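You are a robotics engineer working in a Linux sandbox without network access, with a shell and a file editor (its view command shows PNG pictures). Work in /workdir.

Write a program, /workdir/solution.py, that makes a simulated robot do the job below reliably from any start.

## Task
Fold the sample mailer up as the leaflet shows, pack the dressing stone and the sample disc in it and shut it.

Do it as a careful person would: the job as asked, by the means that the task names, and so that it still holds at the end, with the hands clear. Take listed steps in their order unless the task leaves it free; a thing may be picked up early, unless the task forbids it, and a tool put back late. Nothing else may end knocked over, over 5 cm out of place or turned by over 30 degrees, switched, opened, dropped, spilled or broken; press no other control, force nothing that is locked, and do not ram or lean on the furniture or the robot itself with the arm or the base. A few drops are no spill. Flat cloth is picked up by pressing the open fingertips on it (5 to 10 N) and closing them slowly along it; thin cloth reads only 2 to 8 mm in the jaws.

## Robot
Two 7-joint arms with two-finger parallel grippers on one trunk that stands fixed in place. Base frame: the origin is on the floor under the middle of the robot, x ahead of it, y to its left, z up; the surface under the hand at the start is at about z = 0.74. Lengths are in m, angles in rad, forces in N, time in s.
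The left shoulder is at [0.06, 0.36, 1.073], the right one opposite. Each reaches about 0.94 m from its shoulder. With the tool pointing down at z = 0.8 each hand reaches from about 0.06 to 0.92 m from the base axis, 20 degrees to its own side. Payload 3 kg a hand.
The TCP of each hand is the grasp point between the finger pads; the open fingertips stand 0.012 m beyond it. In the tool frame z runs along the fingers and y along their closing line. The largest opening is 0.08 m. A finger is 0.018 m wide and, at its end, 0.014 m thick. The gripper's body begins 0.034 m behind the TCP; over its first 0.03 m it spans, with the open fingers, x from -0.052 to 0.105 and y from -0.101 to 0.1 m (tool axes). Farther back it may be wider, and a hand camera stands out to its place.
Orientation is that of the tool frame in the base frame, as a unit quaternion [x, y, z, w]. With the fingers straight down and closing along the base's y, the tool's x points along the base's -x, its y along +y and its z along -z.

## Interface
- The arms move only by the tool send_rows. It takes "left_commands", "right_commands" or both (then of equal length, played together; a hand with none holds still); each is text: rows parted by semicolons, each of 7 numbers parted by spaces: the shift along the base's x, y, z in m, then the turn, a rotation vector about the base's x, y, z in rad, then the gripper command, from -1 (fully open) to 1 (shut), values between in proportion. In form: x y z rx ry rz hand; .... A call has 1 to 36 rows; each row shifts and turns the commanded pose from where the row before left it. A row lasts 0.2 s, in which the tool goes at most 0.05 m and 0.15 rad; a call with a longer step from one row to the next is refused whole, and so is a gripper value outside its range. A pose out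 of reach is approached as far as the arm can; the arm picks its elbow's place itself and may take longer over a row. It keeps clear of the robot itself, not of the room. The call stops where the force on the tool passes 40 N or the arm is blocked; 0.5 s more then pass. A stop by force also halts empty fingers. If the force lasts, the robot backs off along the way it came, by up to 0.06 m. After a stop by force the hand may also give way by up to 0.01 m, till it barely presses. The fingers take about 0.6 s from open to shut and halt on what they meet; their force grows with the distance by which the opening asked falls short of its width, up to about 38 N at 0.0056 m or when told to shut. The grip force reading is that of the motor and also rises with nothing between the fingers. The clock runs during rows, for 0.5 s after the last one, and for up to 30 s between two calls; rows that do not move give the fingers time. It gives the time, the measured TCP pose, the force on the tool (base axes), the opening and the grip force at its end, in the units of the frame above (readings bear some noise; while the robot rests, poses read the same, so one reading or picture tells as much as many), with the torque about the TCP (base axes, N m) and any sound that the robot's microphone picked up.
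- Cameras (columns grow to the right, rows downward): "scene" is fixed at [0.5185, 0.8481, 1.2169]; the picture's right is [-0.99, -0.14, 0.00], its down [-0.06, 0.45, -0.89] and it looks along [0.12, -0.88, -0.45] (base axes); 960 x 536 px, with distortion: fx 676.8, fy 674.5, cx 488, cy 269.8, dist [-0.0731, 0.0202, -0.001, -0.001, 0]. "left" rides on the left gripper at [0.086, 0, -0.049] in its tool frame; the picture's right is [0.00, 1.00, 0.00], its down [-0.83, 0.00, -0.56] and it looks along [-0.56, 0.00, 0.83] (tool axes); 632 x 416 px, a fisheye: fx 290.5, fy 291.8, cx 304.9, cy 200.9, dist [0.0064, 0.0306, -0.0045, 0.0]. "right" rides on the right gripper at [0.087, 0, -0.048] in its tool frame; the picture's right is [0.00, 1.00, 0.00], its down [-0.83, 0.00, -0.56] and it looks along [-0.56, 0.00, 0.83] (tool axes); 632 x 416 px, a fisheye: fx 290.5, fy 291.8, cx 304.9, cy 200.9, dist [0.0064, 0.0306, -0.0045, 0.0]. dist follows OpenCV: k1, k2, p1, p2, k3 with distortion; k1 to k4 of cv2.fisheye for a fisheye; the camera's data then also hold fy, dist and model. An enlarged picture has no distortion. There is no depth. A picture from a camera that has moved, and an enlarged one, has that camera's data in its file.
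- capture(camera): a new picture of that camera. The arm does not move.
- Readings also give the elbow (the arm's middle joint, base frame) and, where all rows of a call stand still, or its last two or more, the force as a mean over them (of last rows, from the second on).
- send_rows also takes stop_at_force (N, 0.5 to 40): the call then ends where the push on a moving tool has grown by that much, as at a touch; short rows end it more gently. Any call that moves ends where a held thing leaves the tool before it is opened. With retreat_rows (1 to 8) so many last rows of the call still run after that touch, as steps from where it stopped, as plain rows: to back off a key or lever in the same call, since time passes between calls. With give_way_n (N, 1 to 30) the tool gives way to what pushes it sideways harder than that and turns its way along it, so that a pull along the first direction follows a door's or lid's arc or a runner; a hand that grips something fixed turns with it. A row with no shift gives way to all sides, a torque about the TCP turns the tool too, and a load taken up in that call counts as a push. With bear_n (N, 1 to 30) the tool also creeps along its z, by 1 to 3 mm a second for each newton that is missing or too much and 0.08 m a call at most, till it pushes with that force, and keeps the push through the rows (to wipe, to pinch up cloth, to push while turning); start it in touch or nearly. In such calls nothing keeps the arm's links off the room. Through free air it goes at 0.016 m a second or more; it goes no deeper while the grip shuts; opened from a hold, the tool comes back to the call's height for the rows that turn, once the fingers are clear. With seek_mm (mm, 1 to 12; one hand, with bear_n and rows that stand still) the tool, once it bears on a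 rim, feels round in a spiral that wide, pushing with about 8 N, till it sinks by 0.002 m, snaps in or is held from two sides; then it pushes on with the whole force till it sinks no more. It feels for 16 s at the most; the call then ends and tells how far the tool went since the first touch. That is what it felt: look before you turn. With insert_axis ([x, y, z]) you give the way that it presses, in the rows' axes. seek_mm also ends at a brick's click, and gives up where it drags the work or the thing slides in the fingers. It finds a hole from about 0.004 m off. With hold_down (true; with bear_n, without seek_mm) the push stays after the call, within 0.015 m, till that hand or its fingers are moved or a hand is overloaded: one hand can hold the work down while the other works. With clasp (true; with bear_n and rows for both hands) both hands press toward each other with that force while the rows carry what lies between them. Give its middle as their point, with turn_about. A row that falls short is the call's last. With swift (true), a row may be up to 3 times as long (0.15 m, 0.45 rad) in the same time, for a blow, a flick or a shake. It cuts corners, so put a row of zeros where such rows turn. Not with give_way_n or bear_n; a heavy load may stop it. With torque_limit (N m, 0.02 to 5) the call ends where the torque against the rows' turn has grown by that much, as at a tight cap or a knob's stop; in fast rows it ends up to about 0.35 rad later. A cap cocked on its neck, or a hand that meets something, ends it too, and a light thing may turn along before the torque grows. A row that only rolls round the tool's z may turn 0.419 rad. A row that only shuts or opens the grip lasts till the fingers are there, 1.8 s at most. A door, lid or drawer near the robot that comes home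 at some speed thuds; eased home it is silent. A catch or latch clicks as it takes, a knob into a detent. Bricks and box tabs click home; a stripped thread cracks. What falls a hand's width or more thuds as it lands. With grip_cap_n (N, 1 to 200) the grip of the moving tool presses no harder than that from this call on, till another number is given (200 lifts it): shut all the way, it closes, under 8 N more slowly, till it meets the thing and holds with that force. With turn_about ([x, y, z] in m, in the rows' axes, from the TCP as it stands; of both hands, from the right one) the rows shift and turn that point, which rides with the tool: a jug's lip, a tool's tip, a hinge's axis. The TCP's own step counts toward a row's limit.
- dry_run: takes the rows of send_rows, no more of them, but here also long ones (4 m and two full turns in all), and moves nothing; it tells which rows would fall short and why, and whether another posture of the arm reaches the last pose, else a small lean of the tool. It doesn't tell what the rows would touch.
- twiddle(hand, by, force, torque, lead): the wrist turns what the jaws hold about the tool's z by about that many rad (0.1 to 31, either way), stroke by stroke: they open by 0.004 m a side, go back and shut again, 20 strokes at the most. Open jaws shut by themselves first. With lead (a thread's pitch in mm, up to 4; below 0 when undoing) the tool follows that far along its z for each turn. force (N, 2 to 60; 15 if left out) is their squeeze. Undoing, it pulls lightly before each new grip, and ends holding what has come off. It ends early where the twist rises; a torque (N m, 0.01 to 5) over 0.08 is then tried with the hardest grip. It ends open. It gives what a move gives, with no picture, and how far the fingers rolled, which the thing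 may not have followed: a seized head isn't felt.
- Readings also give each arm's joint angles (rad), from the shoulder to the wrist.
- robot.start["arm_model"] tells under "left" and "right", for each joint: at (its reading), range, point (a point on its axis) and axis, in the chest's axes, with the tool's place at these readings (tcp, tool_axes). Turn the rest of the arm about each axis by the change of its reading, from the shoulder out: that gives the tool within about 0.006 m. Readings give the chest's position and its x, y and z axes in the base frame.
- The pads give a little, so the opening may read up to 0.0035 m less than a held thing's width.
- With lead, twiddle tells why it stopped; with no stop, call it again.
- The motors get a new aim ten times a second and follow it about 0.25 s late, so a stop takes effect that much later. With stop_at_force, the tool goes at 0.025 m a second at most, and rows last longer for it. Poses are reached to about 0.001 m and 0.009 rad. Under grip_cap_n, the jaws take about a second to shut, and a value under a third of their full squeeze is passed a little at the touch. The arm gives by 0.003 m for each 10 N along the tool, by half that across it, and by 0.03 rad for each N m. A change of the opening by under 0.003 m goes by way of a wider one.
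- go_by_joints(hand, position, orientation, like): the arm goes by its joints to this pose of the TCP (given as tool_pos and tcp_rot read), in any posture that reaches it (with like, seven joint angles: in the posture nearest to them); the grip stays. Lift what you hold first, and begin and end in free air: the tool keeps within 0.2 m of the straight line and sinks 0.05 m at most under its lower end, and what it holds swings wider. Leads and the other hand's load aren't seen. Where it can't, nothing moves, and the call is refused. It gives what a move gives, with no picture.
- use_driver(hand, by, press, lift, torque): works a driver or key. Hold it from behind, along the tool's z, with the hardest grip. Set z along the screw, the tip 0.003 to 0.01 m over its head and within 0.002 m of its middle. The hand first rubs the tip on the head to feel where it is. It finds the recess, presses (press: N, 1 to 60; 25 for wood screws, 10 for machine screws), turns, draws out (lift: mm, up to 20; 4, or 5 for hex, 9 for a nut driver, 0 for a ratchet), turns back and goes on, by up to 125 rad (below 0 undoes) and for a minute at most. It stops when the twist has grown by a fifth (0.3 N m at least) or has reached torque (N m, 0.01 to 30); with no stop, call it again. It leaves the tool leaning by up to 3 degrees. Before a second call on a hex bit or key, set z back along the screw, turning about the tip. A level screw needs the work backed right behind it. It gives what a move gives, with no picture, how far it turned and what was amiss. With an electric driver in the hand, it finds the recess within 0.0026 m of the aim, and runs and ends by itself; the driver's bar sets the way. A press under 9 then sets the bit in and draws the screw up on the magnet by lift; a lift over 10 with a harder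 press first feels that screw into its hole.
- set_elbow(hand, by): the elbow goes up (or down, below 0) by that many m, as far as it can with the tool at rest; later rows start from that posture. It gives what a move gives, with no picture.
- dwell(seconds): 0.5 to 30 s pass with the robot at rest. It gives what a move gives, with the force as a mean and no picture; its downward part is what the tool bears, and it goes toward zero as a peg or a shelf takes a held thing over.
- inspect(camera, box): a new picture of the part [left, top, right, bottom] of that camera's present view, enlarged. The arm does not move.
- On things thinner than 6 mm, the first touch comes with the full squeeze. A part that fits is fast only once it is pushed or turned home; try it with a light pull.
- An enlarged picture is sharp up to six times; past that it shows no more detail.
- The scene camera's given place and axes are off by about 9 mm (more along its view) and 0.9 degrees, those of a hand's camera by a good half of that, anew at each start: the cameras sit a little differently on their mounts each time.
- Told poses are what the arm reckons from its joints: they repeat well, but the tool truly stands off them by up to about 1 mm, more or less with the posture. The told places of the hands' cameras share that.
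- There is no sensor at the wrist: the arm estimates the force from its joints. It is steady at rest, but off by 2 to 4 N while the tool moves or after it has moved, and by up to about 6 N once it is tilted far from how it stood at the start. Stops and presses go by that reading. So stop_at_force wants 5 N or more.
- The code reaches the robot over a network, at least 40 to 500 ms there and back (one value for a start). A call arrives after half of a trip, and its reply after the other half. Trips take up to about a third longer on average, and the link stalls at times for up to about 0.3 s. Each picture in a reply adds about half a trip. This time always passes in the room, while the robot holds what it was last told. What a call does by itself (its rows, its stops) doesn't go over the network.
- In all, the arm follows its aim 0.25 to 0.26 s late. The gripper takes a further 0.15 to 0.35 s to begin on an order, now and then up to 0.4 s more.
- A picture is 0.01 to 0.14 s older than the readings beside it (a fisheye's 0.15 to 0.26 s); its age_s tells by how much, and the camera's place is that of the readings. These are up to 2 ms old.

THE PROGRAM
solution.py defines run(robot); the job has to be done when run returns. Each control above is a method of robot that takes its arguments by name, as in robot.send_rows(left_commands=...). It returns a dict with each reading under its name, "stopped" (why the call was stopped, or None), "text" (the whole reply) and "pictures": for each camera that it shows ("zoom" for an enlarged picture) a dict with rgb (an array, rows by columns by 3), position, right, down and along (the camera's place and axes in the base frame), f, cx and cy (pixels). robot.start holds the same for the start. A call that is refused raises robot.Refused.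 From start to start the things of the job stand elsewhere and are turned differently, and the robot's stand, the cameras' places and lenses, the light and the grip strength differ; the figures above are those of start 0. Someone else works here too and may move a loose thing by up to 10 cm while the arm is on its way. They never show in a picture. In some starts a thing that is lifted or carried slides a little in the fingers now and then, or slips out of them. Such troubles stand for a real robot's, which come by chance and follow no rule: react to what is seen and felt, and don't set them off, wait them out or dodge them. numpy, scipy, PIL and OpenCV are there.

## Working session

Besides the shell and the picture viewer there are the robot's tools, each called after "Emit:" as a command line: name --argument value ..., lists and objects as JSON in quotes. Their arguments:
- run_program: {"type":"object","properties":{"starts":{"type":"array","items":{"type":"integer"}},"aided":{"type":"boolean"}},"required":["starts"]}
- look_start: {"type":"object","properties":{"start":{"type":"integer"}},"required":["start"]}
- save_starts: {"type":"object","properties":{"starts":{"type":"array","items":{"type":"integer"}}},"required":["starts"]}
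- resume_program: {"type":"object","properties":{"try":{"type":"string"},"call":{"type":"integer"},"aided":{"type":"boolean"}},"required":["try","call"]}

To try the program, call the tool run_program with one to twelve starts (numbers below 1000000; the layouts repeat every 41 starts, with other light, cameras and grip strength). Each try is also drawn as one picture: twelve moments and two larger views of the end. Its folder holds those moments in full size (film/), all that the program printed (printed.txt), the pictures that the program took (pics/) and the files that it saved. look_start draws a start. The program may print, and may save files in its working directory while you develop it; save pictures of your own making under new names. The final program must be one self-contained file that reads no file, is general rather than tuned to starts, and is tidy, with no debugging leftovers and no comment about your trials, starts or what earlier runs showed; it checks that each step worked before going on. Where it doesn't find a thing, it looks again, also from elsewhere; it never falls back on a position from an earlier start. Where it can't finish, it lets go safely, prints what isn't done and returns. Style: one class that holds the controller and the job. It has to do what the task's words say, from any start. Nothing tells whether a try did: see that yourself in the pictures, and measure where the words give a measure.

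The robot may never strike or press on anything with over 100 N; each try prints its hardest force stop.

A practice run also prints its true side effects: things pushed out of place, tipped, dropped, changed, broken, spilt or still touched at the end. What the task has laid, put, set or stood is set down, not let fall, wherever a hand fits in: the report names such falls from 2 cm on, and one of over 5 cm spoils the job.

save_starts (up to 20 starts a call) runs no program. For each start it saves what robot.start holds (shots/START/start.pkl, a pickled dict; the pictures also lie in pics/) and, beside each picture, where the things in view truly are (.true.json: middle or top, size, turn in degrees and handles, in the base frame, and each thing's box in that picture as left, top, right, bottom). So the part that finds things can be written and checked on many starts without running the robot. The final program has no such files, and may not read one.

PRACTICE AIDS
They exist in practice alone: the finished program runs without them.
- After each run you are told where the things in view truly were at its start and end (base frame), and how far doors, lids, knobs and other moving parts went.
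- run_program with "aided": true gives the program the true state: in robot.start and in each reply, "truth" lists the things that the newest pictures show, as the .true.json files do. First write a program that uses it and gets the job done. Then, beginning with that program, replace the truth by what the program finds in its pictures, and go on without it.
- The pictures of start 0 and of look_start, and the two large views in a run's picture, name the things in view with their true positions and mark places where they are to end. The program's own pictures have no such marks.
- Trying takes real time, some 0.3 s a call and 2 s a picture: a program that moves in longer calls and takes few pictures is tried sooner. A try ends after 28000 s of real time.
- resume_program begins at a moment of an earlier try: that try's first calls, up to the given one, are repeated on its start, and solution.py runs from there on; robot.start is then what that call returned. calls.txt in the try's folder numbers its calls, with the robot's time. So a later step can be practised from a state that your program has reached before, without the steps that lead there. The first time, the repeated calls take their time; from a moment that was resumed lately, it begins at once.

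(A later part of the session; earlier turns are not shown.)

```bash
cd /workdir && cat src/d_fold.py src/e_items.py
```

```text
    # ------------------------------------------------------------------ holding and shifting the mailer

    def press_on(self, hand, place, pose, sag=8.0, height=None):
        """Holds the mailer down with the shut fingertips."""
        if self.holds.get(hand) != place:
            self.release(hand)
            self.land({hand: pose}, height)
            self.holds[hand] = place
        self.bear_down(hand, sag)

    def press_flap(self, hand, height=None):
        self.press_on(hand, "flap", self.against((168, 0, -1.5), Z, (0, 25, 0), 0), height=height)

    def pinch_front(self, hand):
        """Takes the end of the front wall between the fingers, with the hand leaning out over the side."""
        self.side = OUTWARD[hand]
        out = 25 * cos(self.mailer["front"])
        self.fly({hand: self.at((-62, -54 - out, 88), (180, -42, 0), 50, (0, 0, 0))})
        self.move({hand: self.at((-57, -54 - out, 53), (180, -42, 0), 50, (0, 0, 0))}, step=7)
        self.pinch(hand)
        self.holds[hand] = "front"
        x, y, _ = self.in_base((0, -out, 0))
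        self.mailer.update(x=x, y=y, front=90)

    def hold_for(self, worker):
        """Frees a hand for work on its side of the box, while the other holds the box down by the front wall."""
        holder = OTHER[worker]
        self.side = OUTWARD[holder]
        if self.holds.get(holder) != "front":
            self.pinch_front(holder)
            self.bear_down(holder)
            self.release(worker)
        self.bear_down(holder)

    def drag(self, hand, place, yaw):
        """Slides the mailer by its front wall to a new place and heading."""
        self.release(*HANDS)
        self.rest(OTHER[hand])
        self.pinch_front(hand)
        start, origin, path = self.aim[hand], self.in_base((0, 0, 0)), []
        swing, shift = wrap(yaw - self.mailer["yaw"]), vec(*place, 0) - origin
        for part in steps(0, 1, 1 / max(abs(swing) / 5, np.linalg.norm(shift) / 15, 1)):
            tcp = origin + part * shift + turn(Z, part * swing) @ (start[:3] - origin)
            lean = turn(Z, part * swing) @ (*start[4:6], 0)
            path.append(vec(*(tcp + 3 * Z), start[3] + part * swing, *lean[:2], 0))
        self.move({hand: path + [raised(path[-1], -3)]})
        self.mailer.update(x=place[0], y=place[1], yaw=yaw)
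        self.release(hand)

    def rest(self, *hands):
        self.fly({hand: vec(450, 330 * OUTWARD[hand], 300, 135 * OUTWARD[hand], 0, 0, OPEN) for hand in hands})

    def plan_slide(self):
        """The stages of the flat blank on its way to the bench, and the inner corner that each hand pushes in."""
        plans, origin = [], self.in_base((0, 0, 0))[:2]
        for goal, s, far, order in itertools.product((0, 180), (1, -1), ((139.3, 55), (79.5, 216)), (1, -1)):
            swing, shift = wrap(goal - self.mailer["yaw"]), self.bench["flat"] - origin
            parts = steps(0, 1, 8 / (8 + np.linalg.norm(shift) + 3.5 * abs(swing)))
            way = [(*(origin + part * shift), self.mailer["yaw"] + part * swing) for part in parts]
            corners = dict(zip(HANDS[::order], ((s * 139.3, -55, s, -1), (-s * far[0], far[1], -s, 1))))
            tips = {hand: np.array([in_corner(corners[hand], stage, 0, 0)[:2] for stage in way]) for hand in HANDS}
            stretch = max(np.linalg.norm(tips[hand] - (60, 360 * OUTWARD[hand]), axis=1).max() for hand in HANDS)
            apart = (tips["left"] - tips["right"])[:, 1].min()
            room = min(self.room_at(tip) for hand in HANDS for tip in tips[hand])
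            plans.append((min(790 - stretch, (apart - 120) / 2, 2 * room - 40, 50) - abs(swing) / 10, way, corners))
        return max(plans, key=lambda plan: plan[0])[1:]

    def room_at(self, place):
        return self.room[tuple(np.clip(np.int32((place[:2] - MAP[0, 0, :2]) / CELL), 0, np.int32(self.room.shape) - 1))]

    def lay_across(self):
        """Slides the flat blank between two fingertips till its lid points to the left or right."""
        def tips(stages, slack, heights):
            return {hand: [in_corner(corners[hand], stage, slack, heights[hand]) for stage in stages] for hand in HANDS}

        way, corners = self.plan_slide()
        self.fly({hand: in_corner(corners[hand], way[0], 6, 60) for hand in HANDS})
        views = self.pictures(HANDS)
        if misfit(views, self.mailer) > 0.05:
            raise Setback("the blank is no longer where it was seen")
        self.land({hand: in_corner(corners[hand], way[0], 6, -1.5) for hand in HANDS}, 40)
        skim = {hand: max(self.measured(hand)[2] - TIP, -0.5) + 1.3 for hand in HANDS}
        self.move(tips(way[:1] * 2, 6, skim), step=3)
        self.move(tips(way[:1] + way, 1.5, skim))
        self.move(tips(way[-1:], 6, skim))
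        self.mailer.update(zip(("x", "y", "yaw"), way[-1]))

    def lies_across(self):
        return np.abs(self.in_mailer(self.bench["flat"])).max() < 14 and abs(wrap(self.mailer["yaw"], 0, 180)) < 7

    # ------------------------------------------------------------------ the front and back walls

    def facing(self, wall):
        """The hand on this wall's side of a blank that lies across, and the other hand."""
        self.side = -1 if cos(self.mailer["yaw"]) > 0 else 1
        return HANDS[::self.side if wall == "front" else -self.side]

    def tip_floor(self, worker, holder, hold):
        """Swings the floor up by the front wall's edge, against the back wall that is held down."""
        def tip(out, z):
            return self.at((30, 54 - out, z), (180, 0, 1), OPEN, (0, OPEN / 2 + PAD, TIP))

        length, start = 168.4, self.mailer["back"]
        if start < 3:
            self.land({worker: tip(length + 7, -1.5)})
            table = self.give(worker)[2] - 1.5
            self.move({worker: tip(length + 7, table + 0.9)}, step=1.2)
            for out in steps(length + 2.5, length - 9.5, 1.5):
                self.move({worker: tip(out, table + 0.9)}, step=2)
                push = self.give(worker) @ (tip(1, 0) - tip(0, 0))[:3]
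                if push > 0.6:
                    break
            start, radius = 0, out - 1.7 * (3.2 - push)
            self.move({worker: [tip(out + 1.7 * push + 0.8, table + z) for z in (0.9, -1)] + [tip(radius, table - 1)]},
                      step=1.2)
        else:
            start, radius, table = start - 2, length - 5, 0
            self.reach_in(worker, tip(length + 10, radius * sin(start)))
        arc = [a for a in (0.5, 1, 2, 3.5, 5, 7.5, 10, *steps(12, 20, 2.5), *steps(22, 82, 3)) if a > start]
        self.move({worker: [tip(radius * cos(a), table + radius * sin(a)) for a in arc],
                   holder: [hold(max(0.7 * (a - 38), 3)) for a in arc]})
        self.wait(4)
        self.move({worker: [tip(*np.interp(a, (35, 50), (length + 15, radius)) * vec(cos(a), sin(a)))
                            for a in steps(80, 35, 5)]})
        self.mailer["back"] = 39

    def crease_walls(self):
        """Tips the floor up so that the front wall stands free, then takes that wall and turns it upright."""
        def hold(lean):
            return self.at((30, 79, sunk), (90, 0, lean), 0, (8, 0, TIP))

        def astride(floor, wall, width=0):
            point = vec(30, 54 - 108 * cos(floor) - 44 * cos(wall), 1.5 + 108 * sin(floor) + 44 * sin(wall))
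            return self.at(point, (180, 0, wall - 90), width, (0, 0, 0))

        worker, holder = self.facing("front")
        sunk = 1.5
        self.release(*HANDS)
        self.rest(worker)
        self.press_on(holder, "back", hold(3), 7.5)
        sunk += (self.aim[holder] - hold(3))[2]
        if self.mailer["back"] < 32:
            self.tip_floor(worker, holder, hold)
        else:
            self.move({holder: [hold(lean) for lean in steps(3, 31, 2)]})
        self.mailer["floor"] = self.mailer["back"]
        self.look(TIPPED)
        floor, wall = self.mailer["floor"], self.mailer["floor"] + self.mailer["front"]
        if floor < 31:
            raise Setback("the floor did not stay up")
        self.reach_in(worker, astride(floor, wall, OPEN), back=45)
        self.pinch(worker)
        self.release(holder)
        self.fly({holder: self.against((168, 60, 190), Z, (0, 25, 0), 0)}, 190)
        self.move({worker: [astride(floor * (1 - part), wall + (90 - wall) * part) for part in steps(0, 1, 0.05)]})
        self.mailer["floor"] = 0
        self.press_flap(holder, 60)
        self.let_go(worker)

    def raise_front(self):
        """Presses the front wall well past upright, so that it stays up."""
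        def push(angle):
            radius, lean = blend([(90, 51, 1.5), (150, 50, -4)], angle)
            return self.at((45, -53 - radius * cos(angle) - 1.5 * sin(angle), 2.5 + radius * sin(angle)),
                           (180, 0, lean), OPEN, (0, OPEN / 2 + PAD, TIP))

        worker, holder = self.facing("front")
        self.press_flap(holder)
        self.reach_in(worker, push(30) + np.r_[turn(Z, self.mailer["yaw"]) @ (0, -16, 0), 0, 0, 0, 0], back=40)
        self.move({worker: [push(a) for a in (*steps(30, 125, 8), *steps(129, 154, 2.5))]})
        self.wait(10)
        self.move({worker: [push(a) for a in steps(145, 72, 8)]})
        self.release(holder)

    def raise_back(self):
        """Swings the lid up and presses the back wall well past upright, so that it stays up."""
        def push(angle):
            radius, lean = blend([(30, 203, 60), (88, 195, 48), (122, 62, 35), (150, 57, 20)], angle)
            point = (45, 54 + radius * cos(angle) + 1.5 * sin(angle), 1.5 + radius * sin(angle) - 1.5 * cos(angle))
            return self.at(point, (90, 0, lean), 0, (-8.5, 0, TIP))

        worker, holder = self.facing("back")
        start = min(self.mailer["back"], 85) - 8
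        self.press_flap(holder)
        self.reach_in(worker, push(start), back=45)
        self.move({worker: [push(a) for a in (*steps(start, 88, 5), *steps(91, 122, 3), *steps(126, 152.5, 2))]})
        self.wait(12)
        self.move({worker: [push(a) for a in steps(145, 72, 4)]})
        self.move({worker: self.shifted(worker, back=60)}, step=20)
        self.mailer["back"] = 87
        self.release(holder)

    # ------------------------------------------------------------------ the ears and the sides

    def fold_ear(self, hand, wall):
        """Sweeps an ear inward, far past square, so that it stays about square."""
        sweep = {"back": [(-35, 50, 38, 358, 40, -3), (-10, 43, 36, 345, 40, -2), (15, 41, 30, 330, 40, -2),
                          (40, 41, 30, 315, 35, -2), (65, 40, 30, 300, 35, -5), (95, 39, 30, 285, 33, -10),
                          (125, 38, 30, 275, 33, -8), (160, 37, 30, 270, 33, -8)],
                 "front": [(-35, 42, 30, 265, 40, -8), (-15, 39, 30, 265, 40, -8), (160, 37, 30, 272, 35, 12)]}[wall]

        def push(angle):
            out, up, *tool = blend(sweep, angle)
            ear = f"right {wall} ear"
            angles = {"front": 90, "back": np.interp(angle, (-35, 0, 90, 160), (78, 84, 83, 66)), ear: angle}
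            return self.behind(ear, (90 + out, (54 + up) * (1 if wall == "back" else -1)), angles, tool)

        if wall == "back":
            over = raised(push(-35), 28)
            self.fly({hand: over - np.r_[turn(Z, self.mailer["yaw"]) @ (0, 60, 0), 0, 0, 0, 0]})
            self.move({hand: [over, push(-35)]}, step=10)
        else:
            self.reach_in(hand, push(-30), 110)
        self.move({hand: [push(a) for a in (*steps(-25, 90, 10), *steps(100, 140, 8), *steps(144, 158, 4))]})
        self.wait(5)
        self.move({hand: [push(a) for a in steps(150, 72, 12)]})
        self.move({hand: self.shifted(hand, (0, 0, 20), back=45)}, step=25)
        self.mailer[f"{hand} {wall} ear"] = 93

    def fold_ears(self, hand):
        self.hold_for(hand)
        for wall in ("back", "front"):
            if self.mailer[f"{hand} {wall} ear"] < 60:
                self.fold_ear(hand, wall)

    def stand_back(self, hand):
        """Pushes a wing of the lid forward, which brings the back wall upright."""
        def pose(*point):
            return self.at(point, (0, 48, 0), 0)

        self.hold_for(hand)
        self.fly({hand: pose(175, 90, 130)})
        self.move({hand: [pose(165, 170, 88), pose(115, 170, 88)]})
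        self.move({hand: [pose(115, 100, 98), pose(115, 66, 114), pose(115, 100, 114)]}, step=9)
        self.move({hand: pose(175, 100, 130)})

    def raise_side(self, hand, tip):
        """Lifts the box to get a finger against the end of a side flap, and swings the flap upright."""
        holder = OTHER[hand]
        held, pivot = raised(self.aim[holder], self.give(holder)[2] - 1.5), self.in_base((0, -54, 0))
        lifts = []
        for height in (0, 1.5, 3, 5, 8, 11, 14, 17, 19):
            swing = turn(turn(Z, self.mailer["yaw"]) @ X, min(height / 3, 6))
            place = pivot + swing @ (held[:3] - pivot) + height * Z
            lifts.append(vec(*place, *tool_angles(swing @ tool_axes(*held[3:6])), 0))
        self.reach_in(hand, tip(145, 4), back=25)
        self.move({holder: lifts})
        self.move({hand: tip(134, 3)})
        edge = self.feel(hand, [tip(out, 3) for out in (126, 123, 120, 117)])
        self.move({hand: tip(123 + edge, 3), holder: lifts[::-1]})
        self.bear_down(holder)
        path = []
        for angle in (*steps(7, 30, 3), *steps(35, 68, 6), *steps(72, 89, 4)):
            radius, lean = blend([(6, 123.7 + edge, 0), (14, 124 + edge, 5), (30, 125 + edge, 20),
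                                  (68, 125 + edge, 20), (89, 109, 20)], angle)
            path.append(tip(radius * cos(angle), 2 + radius * sin(angle), lean, 12))
        self.move({hand: path})

    def roll_side(self, hand):
        """Raises a side flap, curls it over the ears, and squeezes it till its tabs click home."""
        width = 58

        def tip(out, z, lean=0.0, depth=0.0):
            return self.at((93.3 + out, -28, z), (270, lean, 0), width, (0, width / 2 + PAD, TIP - depth))

        def astride(z, lean, opening, out=0.0):
            return self.at((90 + out, -28, z), (270, lean, 0), opening)

        if self.mailer["back"] < 81:
            self.stand_back(hand)
        self.hold_for(hand)
        self.heard = ""
        outer, curl = self.mailer[hand + " outer"], self.mailer[hand + " top"] + self.mailer[hand + " inner"]
        if curl > 60:
            self.reach_in(hand, astride(62 * sin(outer) - 10, 30, OPEN, 62 * cos(outer) - 10))
        else:
            if outer < 10:
                self.raise_side(hand, tip)
            else:
                self.reach_in(hand, tip(140, 112 * sin(outer) - 10, 20))
                self.move({hand: [tip(109 * cos(a), 109 * sin(a), 20, 12) for a in steps(outer, 89, 4)]}, step=10)
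            self.move({hand: [tip(*np.interp(a, (90, 165), (36, 47)) * vec(cos(a), sin(a)) + (0, 62.5), 18)
                              for a in (*steps(88, 125, 6), *steps(132, 165, 8))]})
        self.move({hand: [astride(52, 10, width), astride(38, 0, width), astride(20, 0, width)]}, step=4)
        self.grip(hand, 0)
        self.grip(hand, 12.6)
        for height in (16, 14, 12):
            self.move({hand: astride(height, 0, 12.6)}, step=1.2)
        self.grip(hand, 26)
        self.move({hand: self.shifted(hand, back=60)}, step=25)

    def latched(self, hand):
        return self.mailer[hand + " outer"] > 80 and self.mailer[hand + " inner"] > 80

    # ------------------------------------------------------------------ the stone and the disc

    def over_item(self, name, place, heading):
        """The pose that grips an item lying at this place, with the camera about on this side."""
        heading = wrap(place[2], heading, 180) if name == "stone" else heading
        return vec(*place[:2], TIP + 5, heading, 0, 0, 60 if name == "stone" else OPEN)

    def pick(self, name, heading):
        """Looks at an item from just above it, grips it and lifts it off the table."""
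        hand = ITEM_HAND[name]
        for _ in range(4):
            expected = self.over_item(name, self.items[name], heading)
            self.fly({hand: raised(expected, 50)})
            if not self.spot(name, self.pictures([hand]), expected):
                self.search(name)
                continue
            grasp = self.over_item(name, self.items[name], expected[3])
            if np.abs(grasp - expected)[:4].max() < 10:
                break
        else:
            raise Setback(f"the {name} was not where it had been seen")
        self.move({hand: [raised(grasp, height) for height in (35, 22, 16, 11, 7, 3, 0)]})
        if self.grip(hand, 0) < 12:
            raise Setback(f"the fingers missed the {name}")
        self.carried = name
        self.move({hand: raised(self.aim[hand], 15)}, step=8)

    def drop_off(self):
        hand = ITEM_HAND[self.carried]
        self.carried = None
        self.grip(hand, self.measured(hand)[6] + 5.5)
        self.move({hand: raised(self.aim[hand], 70)}, step=15)

    def set_down(self, place):
        """Takes the carried item to a place on the table."""
        hand = ITEM_HAND[self.carried]
        if self.measured(hand)[6] < 12:
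            self.carried = None
            raise Setback("the item slipped out of the fingers")
        self.move({hand: np.r_[place[:2], self.aim[hand][2:]]}, step=25)
        self.move({hand: np.r_[place[:2], TIP + 6, self.aim[hand][3:]]}, step=6)
        self.items[self.carried][:2] = place[:2]
        self.drop_off()

    def parking(self, name, spare=0.0):
        """The place nearest to an item that is clear of the work."""
        stages = [{**self.mailer, "x": x, "y": y, "yaw": yaw} for x, y, yaw in self.plan_slide()[0][::4]]
        swept = np.vstack([rims(stage)[0][::3, :2] for stage in stages])
        outward = MAP[..., 1] * OUTWARD[ITEM_HAND[name]]
        places = MAP[(self.room > 50 + spare) & (outward > 435 + spare) & (outward < 640 - spare)
                     & (MAP[..., 0] < 700 - spare)][:, :2]
        for place in places[np.argsort(np.linalg.norm(places - self.items[name][:2], axis=1))]:
            if np.linalg.norm(swept - place, axis=1).min() > 80 + spare:
                return place
        raise Setback(f"there is no room for the {name} beside the work")

    def parked(self, name):
        return name in self.items and np.linalg.norm(self.parking(name) - self.items[name][:2]) < 2 * CELL

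    def park(self):
        """Puts the items aside, out of the way of the folding."""
        for name, hand in ITEM_HAND.items():
            if name not in self.items:
                self.search(name)
            if not self.parked(name):
                self.rest(OTHER[hand])
                self.pick(name, 135 * OUTWARD[hand])
                self.set_down(self.parking(name, 20))

    def pack(self, name):
        """Lays an item in the box, clear of where the wings and the tuck flap go."""
        hand = ITEM_HAND[name]
        gap = np.linalg.norm(rims(self.mailer)[0][:, :2] - self.items[name][:2], axis=1).min()
        if gap < 115:
            self.drag(OTHER[hand], self.in_base((OUTWARD[hand] * (135 - gap), 0, 0))[:2], -90)
            self.look()
        if name == "stone":
            self.hold_for(hand)
            goal = self.at((24, 2, 20.5), (40, 0, 0), 0)
        else:
            self.release(*HANDS)
            self.look()
            self.rest(OTHER[hand])
            self.side = 1
            goal = self.at((-27, 20, 21.5), (270, 0, 0), 0)
        self.pick(name, goal[3])
        beside = np.r_[goal[0], goal[1] + 185 * OUTWARD[hand], self.aim[hand][2], goal[3:]]
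        self.move({hand: [beside, np.r_[beside[:2], goal[2] + 60, goal[3:]], raised(goal, 60)]}, step=30)
        self.move({hand: goal}, step=7)
        self.drop_off()

    def packed(self, name):
        """Looks for the item in the box, and then on the table."""
        middle = self.in_base((0, 0, 20))
        if not self.spot(name, self.view_from({ITEM_HAND[name]: middle}, 100, 72, 260), middle, base=3):
            self.search(name)
        return (np.abs(self.in_mailer(self.items[name])) < (80, 50)).all()
```

```bash
cd /workdir && cat src/f_shut.py src/g_run.py dev/hook.py mk.sh last.sh
```

```text
    # ------------------------------------------------------------------ the lid

    def lid_slope(self):
        """0 with the lid laid back level, 90 with it upright, 180 with it shut."""
        return self.mailer["back"] + self.mailer["lid"]

    def on_lid(self, slope, u, along, above=0.0):
        """The point that far along the lid from its hinge and above its inner side, with the lid at this slope."""
        hinge = vec(u, 54 + 61 * cos(self.mailer["back"]), 1.5 + 61 * sin(self.mailer["back"]))
        return hinge + turn(X, slope) @ (0, along, above)

    def open_lid(self):
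        """Takes the lid by its tuck flap and lays it back, which creases the flap too."""
        def astride(slope, bend, width=0):
            point = self.on_lid(slope, 35, 104.6 + 32 * cos(bend), 32 * sin(bend))
            return self.at(point, (0, 0, 90 - slope - bend), width, (0, 0, 0))

        self.hold_for("right")
        slope, bend = self.lid_slope(), self.mailer["tuck"]
        self.reach_in("right", astride(slope, bend, 64), back=50)
        self.pinch("right")
        self.mailer["back"] = 83
        self.move({"right": [astride(slope, a) for a in steps(bend, max(bend, 25), 4)]
                   + [astride(a, np.interp(a, (-22, slope), (112, max(bend, 25)))) for a in steps(slope, -22, 5)]})
        self.wait(6)
        self.move({"right": [astride(a, np.interp(a, (-22, 14), (112, 68))) for a in steps(-22, 14, 7)]})
        self.let_go("right")
        self.mailer.update(back=85, lid=-64, tuck=64)

    def fold_wing(self, hand):
        """Bends a wing of the laid-back lid up, then presses it far past square, so that it stays about square."""
        def astride(angle, width=0):
            tool = tool_angles(turn(X, slope) @ tool_axes(270, 90 - angle, 0))
            return self.at(self.on_lid(slope, 82 + 36 * cos(angle), 66, 36 * sin(angle)), tool, width, (0, 0, 0))

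        def push(angle):
            angles = {"back": 83, "lid": np.interp(angle, (95, 145), (slope, -34)) - 83, "right wing": angle}
            return self.behind("right wing", (122, 188), angles, (270, np.interp(angle, (50, 100), (42, 25)), 0))

        self.hold_for(hand)
        slope, start = self.lid_slope(), max(self.mailer[hand + " wing"], 26)
        self.reach_in(hand, astride(start, 66), 150, 45)
        self.pinch(hand)
        self.move({hand: [astride(a) for a in (*steps(start, 105, 7), *steps(98, 60, 7))]})
        self.grip(hand, OPEN)
        self.move({hand: [push(a) for a in (*steps(55, 100, 9), *steps(105, 147 if start < 70 else 156, 4))]}, step=12)
        self.wait(5)
        self.move({hand: [push(a) for a in steps(140, 72, 8)]})
        self.move({hand: self.shifted(hand, (0, 0, 20), back=45)}, step=25)

    def press_rim(self):
        self.side = 1
        self.press_on("left", "rim", self.at((-92.5, -25, 62.5), (180, -50, 0), 0, (8.5, 0, TIP)), 7)

    def raise_lid(self):
        """Swings the lid over the box till its wings are inside."""
        def push(slope, u=None):
            depth, lean = blend([(45, 73, 58), (90, 66, 55)], slope)
            return self.against(self.on_lid(slope, (u or depth) + 5, 84, -1.5), turn(X, slope) @ -Z, (0, lean, 0), 1, 0)

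        self.release(*HANDS)
        self.look()
        self.press_rim()
        start = self.lid_slope() - 8
        self.fly({"right": push(start, 110)})
        self.move({"right": push(start)}, step=12)
        self.move({"right": [push(a) for a in steps(start, 156, 5)]})
        self.wait(4)
        self.move({"right": [push(a) for a in steps(150, 102, 7)] + [push(102, 130)]}, step=20)
        self.mailer.update(back=90, lid=18)

    def tuck_in(self):
        """Straddles the ridge between lid and tuck flap, steers the flap into the box and presses the lid shut."""
        width = 52

        def astride(slope, bend, down):
            front = self.on_lid(slope, 0, 104.6 + down * cos(bend) + 1.5 * sin(bend), down * sin(bend) - 1.5 * cos(bend))
            roll = slope - 180 + np.arcsin((down * sin(bend) - 1.5 * cos(bend) + 1.5) / width) / RAD
            return self.at(front, (0, 0, -roll), width, (0, width / 2, TIP))

        def follow(stages):
            self.move({"right": [astride(*stage) for first, last in zip(stages, stages[1:])
                                 for stage in np.linspace(first, last, 7)[1:]]})

        self.press_rim()
        slope, bend = self.lid_slope(), self.mailer["tuck"]
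        bending = [(slope - 5, bend, 41), (max(slope, 120), bend, 41), (max(slope, 130), 88, 42),
                   (max(slope, 139), 108, 42), (149, 110, 40), (156, 108, 30), (158, 106, 26)]
        shutting = [bending[-1], (165, 98, 14), (173, 92, 4), (180, 90, -1.5), (181.7, 90, -1.5)]
        if slope < 155:
            self.reach_in("right", astride(*bending[0]), back=40)
            follow(bending)
        else:
            shutting = [(slope - 3, 90, -1.5), (slope / 2 + 90, 90, -1.5), *shutting[-2:]]
            self.reach_in("right", astride(*shutting[0]), back=30)
        self.release("left")
        follow(shutting)
        self.wait(12)
        self.move({"right": raised(self.aim["right"], 15)}, step=3)
        self.mailer.update(lid=90, tuck=90)

    # ------------------------------------------------------------------ the whole job

    def plan(self):
        """The steps: what each is for, what does it, the states it may leave, and the test that it worked."""
        def past(angle, *panels):
            return lambda: all(self.mailer[panel] > angle for panel in panels)

        yield "survey the table", self.survey, None, lambda: self.room is not None
        yield "put the items aside", self.park, [], lambda: all(map(self.parked, ITEM_HAND))
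        yield "lay the blank across", self.lay_across, [], self.lies_across
        yield "crease the walls", self.crease_walls, [TIPPED, span("front", 0, 68)], past(25, "front")
        yield "raise the front wall", self.raise_front, [span("front", 20, 100)], past(76, "front")
        yield "raise the back wall", self.raise_back, [span("back", 20, 100)], past(78, "back")
        yield ("turn the mailer to face the robot",
               lambda: self.drag(self.facing("back")[0], self.bench["box"], -90), [],
               lambda: abs(wrap(self.mailer["yaw"] + 90)) < 8 and abs(self.in_mailer(self.bench["box"])).max() < 25)
        for hand in ("right", "left"):
            ears = [hand + " back ear", hand + " front ear"]
            yield f"fold the {hand} ears in", partial(self.fold_ears, hand), [span("back", 50, 94)], past(60, *ears)
        yield "stand the back wall up", partial(self.stand_back, "left"), [span("back", 50, 98)], past(81, "back")
        for hand in ("left", "right"):
            curls = [(a, 0, 0) for a in range(0, 60, 5)] + [(a, 36, 66) for a in range(30, 75, 5)] + [(90, 81, 98)]
            states = [dict(zip((hand + " outer", hand + " top", hand + " inner"), curl)) for curl in curls]
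            yield f"roll the {hand} side over", partial(self.roll_side, hand), [states], partial(self.latched, hand)
        lid = [{"lid": a, "tuck": b} for a in range(-80, 65, 8) for b in (0, 30, 52, 64)]
        yield "lay the lid back", self.open_lid, [lid], lambda: self.lid_slope() < 35 and self.mailer["tuck"] > 45
        for name in ITEM_HAND:
            yield f"pack the {name}", partial(self.pack, name), [], partial(self.packed, name)
        for hand in HANDS:
            wing = hand + " wing"
            yield f"fold the {wing} in", partial(self.fold_wing, hand), [span(wing, 0, 108)], past(84, wing)
        yield "raise the lid", self.raise_lid, [span("lid", -80, 60)], lambda: self.lid_slope() > 95
        shut = [{"lid": a, "tuck": 90 + (90 - a) / 3} for a in range(66, 93, 3)]
        yield "shut the lid", self.tuck_in, [lid + shut], lambda: self.lid_slope() > 176

    def attempt(self, action):
        """Runs an action. After a setback it takes the hands away and returns None."""
        try:
            return bool(action())
        except Setback as setback:
            print("Setback:", setback)
            self.withdraw()
            return None

    def carry_out(self, action, choices, worked):
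        """Does a step, and does it again while the pictures show that it has not worked."""
        def check():
            if choices is not None:
                self.look(*choices)
            return worked()

        for _ in range(5):
            self.attempt(action)
            done = self.attempt(check)
            if done is None:
                done = self.attempt(check)
            if done is not False:
                return bool(done)
        return False

    def run(self):
        plan = list(self.plan())
        while plan and self.carry_out(*plan[0][1:]):
            plan.pop(0)
        self.attempt(lambda: self.release(*HANDS))
        self.attempt(lambda: self.rest(*HANDS))
        print("Not done: " + "; ".join(step[0] for step in plan) if plan else "The mailer is folded, packed and shut.")


import pickle,builtins,sys,time,traceback
np.set_printoptions(precision=1,suppress=True,linewidth=200)
def log(*a):
    with open('log.txt','a') as f: builtins.print(*a,file=f)
def print(*a): log('PRINT',*[str(x)[:200] for x in a])
NAMES={'front wall':'front','back wall':'back','lid':'lid','tuck flap':'tuck'}
for w_ in HANDS:
    for a_,b_ in(('front ear',)*2,('back ear',)*2,('outer wall','outer'),('wall top','top'),('inner wall','inner'),('lid wing','wing')): NAMES[w_+' '+a_]=w_+' '+b_
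def short(n): return n if ' ' not in n else n[0].upper()+''.join(w[0] for w in n.split()[1:])
TRUTH=False
class Spy:
    def __init__(s,r): s.r=r; s.start=r.start; s.Refused=r.Refused; s.T={}; s.q={}; s.n=0; s.fresh={}; s.job=None; s.told={}; s.take(r.start)
    def take(s,r):
        if r.get('truth'):
            s.fresh={t['name'].replace('sample mailer ','').replace('sample ','').replace('dressing ',''):t for t in r['truth']}; s.T.update(s.fresh)
            for n,t in s.fresh.items():
                if n in NAMES: s.q[NAMES[n]]=t['now']
    def truth(s):
        if 'mailer' not in s.T: return None
        q=dict(s.q,floor=s.T['mailer']['tilt'] if s.T['mailer']['tilt']>4 else 0); T=fold(q); a=[];b=[]
        known=lambda p: p=='floor' or p in q and known(PANELS[p][0])
        for n,t in s.fresh.items():
            if n in NAMES and known(PANELS[NAMES[n]][0]): R,d=T[NAMES[n]]; a.append(R@PANELS[NAMES[n]][1]+d); b.append(t['pivot'])
        if len(a)<3: return None
        a=np.array(a)[:,:2]@(1,1j); b=1000*np.array(b)[:,:2]@(1,1j)
        for _ in range(6):
            r=((b-b.mean())*np.conj(a-a.mean())).sum(); r/=abs(r); o=b.mean()-r*a.mean(); e=abs(b-o-r*a)
            if e.max()<2 or len(a)<4: break
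            a,b=a[e<e.max()],b[e<e.max()]
        return dict(q,x=o.real,y=o.imag,yaw=np.angle(r)/RAD)
    def diff(s,m):
        t=s.truth()
        return f" d={(turn(Z,-m['yaw'])@(t['x']-m['x'],t['y']-m['y'],0))[:2]} {wrap(t['yaw']-m['yaw']):.1f}" if t else ''
    def __getattr__(s,name):
        def call(**kw):
            r=getattr(s.r,name)(**kw); s.n+=1; s.take(r); return r
        return call
def where():
    f=sys._getframe(2); o=[]
    while f and f.f_code.co_name not in('attempt','run'):
        if f.f_code.co_name[0]!='<' and f.f_code.co_name not in o[-1:]: o.append(f.f_code.co_name)
        f=f.f_back
    return '.'.join(o[::-1])
class Dev(MailerJob):
    views=(); k=0
    def move(s,paths,step=45.):
        try: MailerJob.move(s,paths,step)
        finally:
            R=s.robot; w=where(); o=f"#{R.n} {w} t={s.reading['t']:.0f}"
            for n,a in R.q.items():
                if abs(a-R.told.get(n,0))>1.5: o+=f" {short(n)}={a:.0f}"; R.told[n]=a
            if not w.endswith('fly'):
                o+=R.diff(s.mailer)+(f" tilt{R.T['mailer']['tilt']}" if R.T.get('mailer',{}).get('tilt') else '')
                for h in HANDS:
                    F=turn(Z,-s.mailer['yaw'])@s.reading[h+'_ft_force']
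                    if np.linalg.norm(F)>6.5: o+=f" |{h[0]} e={turn(Z,-s.mailer['yaw'])@s.give(h)} F={np.round(F).astype(int)}"
                    if abs(s.measured(h)[6]-s.aim[h][6])>1: o+=f" {h[0]}w={s.measured(h)[6]:.1f}"
            for h in HANDS:
                if s.reading[h+'_elbow'][2]<0.95: o+=f" LOWELBOW {h} {s.reading[h+'_elbow']}"
                e=np.abs(s.measured(h)-s.aim[h])[:6].max()
                if e>4 and h not in s.holds and np.linalg.norm(s.reading[h+'_ft_force'])<7: o+=f" OFF {h} {s.aim[h]} {(s.measured(h)-s.aim[h])[:6]} {s.reading[h+'_joint angles']}"
            ex=[l[:200] for l in s.reading['text'].split('\n') if not l.startswith(('left_','right_','chest','t:','left joints','right joints','stops so'))]
            log(o,*(['TEXT',ex] if ex else []))
    def pictures(s,hands):
        v=MailerJob.pictures(s,hands); s.views=[*s.views,*v]; return v
    def dump(s,tag,**d):
        s.k+=1
        V=[{**{k:x for k,x in v.items() if k not in('card','tint','rgb','light')},'png':cv2.imencode('.png',v['rgb'])[1]} for v in s.views]; s.views=()
        pickle.dump(dict(d,views=V,truth=s.robot.truth(),T=dict(s.robot.T),tag=tag),open(f'L{s.k:02d}_{tag}.pkl','wb'))
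    def report(s,tag):
        t=s.robot.truth(); m=s.mailer
        log(f"LOOK{s.k} {tag} #{s.robot.n} {vec(m['x'],m['y'],m['yaw'])}"+s.robot.diff(m),*[f"{short(n)}={m[n]:.0f}"+(f"/{t[n]:.0f}" if t and n in t else '') for n in PANELS if abs(m[n]-s.before[n])>3 or t and abs(m[n]-t.get(n,m[n]))>(3 if 'ear' not in n else 20)])
        if TRUTH and t: s.mailer={**m,**t}
    def survey(s):
        s.before=dict(s.mailer)
        try: return MailerJob.survey(s)
        finally: s.dump('survey'); s.report('survey'); log(s.mounts,s.bench,s.items,{n:(s.robot.T[n]['centre'],s.robot.T[n]['yaw']) for n in ITEM_HAND if n in s.robot.T})
    def look(s,*choices):
        if s.views: s.dump('other',before=dict(s.mailer))
        s.before=dict(s.mailer)
        try: MailerJob.look(s,*choices)
        except Setback as e:
            if not TRUTH or 'not found' not in str(e): raise
            log('LOOKFAIL')
        finally:
            fit=misfit(s.views[-2:],s.mailer) if s.views else -1
            s.dump(s.tag,before=s.before,choices=choices,after=dict(s.mailer)); s.report(s.tag+' %.3f'%fit)
    def spot(s,name,views,around=None,reach=80,base=0.):
        ok=MailerJob.spot(s,name,views,around,reach,base); t=s.robot.T.get(name)
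        log('SPOT',name,ok,s.items.get(name),t and (t['centre'],t['yaw']))
        if len(views)==1: s.dump('spot',name=name,around=around,base=base)
        return ok
    first=0; last=99
    def plan(s):
        for i,p in enumerate(MailerJob.plan(s)):
            def act(p=p,i=i):
                s.tag='%02d'%i+''.join(w for w in p[0].split() if w!='the')[:14]; log('STEP',s.tag,'#%d'%s.robot.n)
                pickle.dump({k:v for k,v in s.__dict__.items() if k not in('robot','reading','views','first','last')}|{'q':s.robot.q},open(f'S{s.robot.n+s.base}_{i}.pkl','wb'))
                s.tries=getattr(s,'tries',[])+[i]
                if s.tries.count(i)>s.limit: raise SystemError('dev limit')
                return p[1]()
            if s.first<=i<=s.last: yield (p[0],act,*p[2:])
    base=0; limit=9
    def restore(s,hexed,first,base):
        d=pickle.loads(bytes.fromhex(hexed)); s.robot.q={**d.pop('q'),**s.robot.q}; d.pop('tries',0); s.__dict__.update(d); s.first=first; s.base=base; s.k=0
#!/bin/bash
# usage: mk.sh [runs/X/Scall_step.pkl] <<< "python body using j"   (dev build)
cd /workdir; (cat src/*.py dev/hook.py; echo "def run(robot):"; echo "    global TRUTH"; echo "    j=Dev(Spy(robot))"
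[ -n "$1" ] && python3 -c "
import sys,re,pickle,numpy as np
f='$1'; c,i=re.findall(r'S(\d+)_(\d+)',f)[0]; d=pickle.load(open(f,'rb'))
if int(i)>2: d['room']=np.ones((2,2))
print('    j.restore(%r,%s,%s)'%(pickle.dumps(d).hex(),i,c))"
echo "    try:"; sed 's/^/        /'; echo "    except Exception: log('CRASH',traceback.format_exc()[-900:])") > solution.py; python3 -m py_compile solution.py
#!/bin/bash
# usage: last.sh npics cols width
cd /workdir; date +%T; d=$(ls -d runs/* | tail -1); echo $d; cat $d/log.txt 2>/dev/null; tail -5 $d/printed.txt
[ -n "$1" ] && python3 mont.py m.jpg ${2:-2} ${3:-700} $(ls $d/pics/*.png | tail -$1)
```

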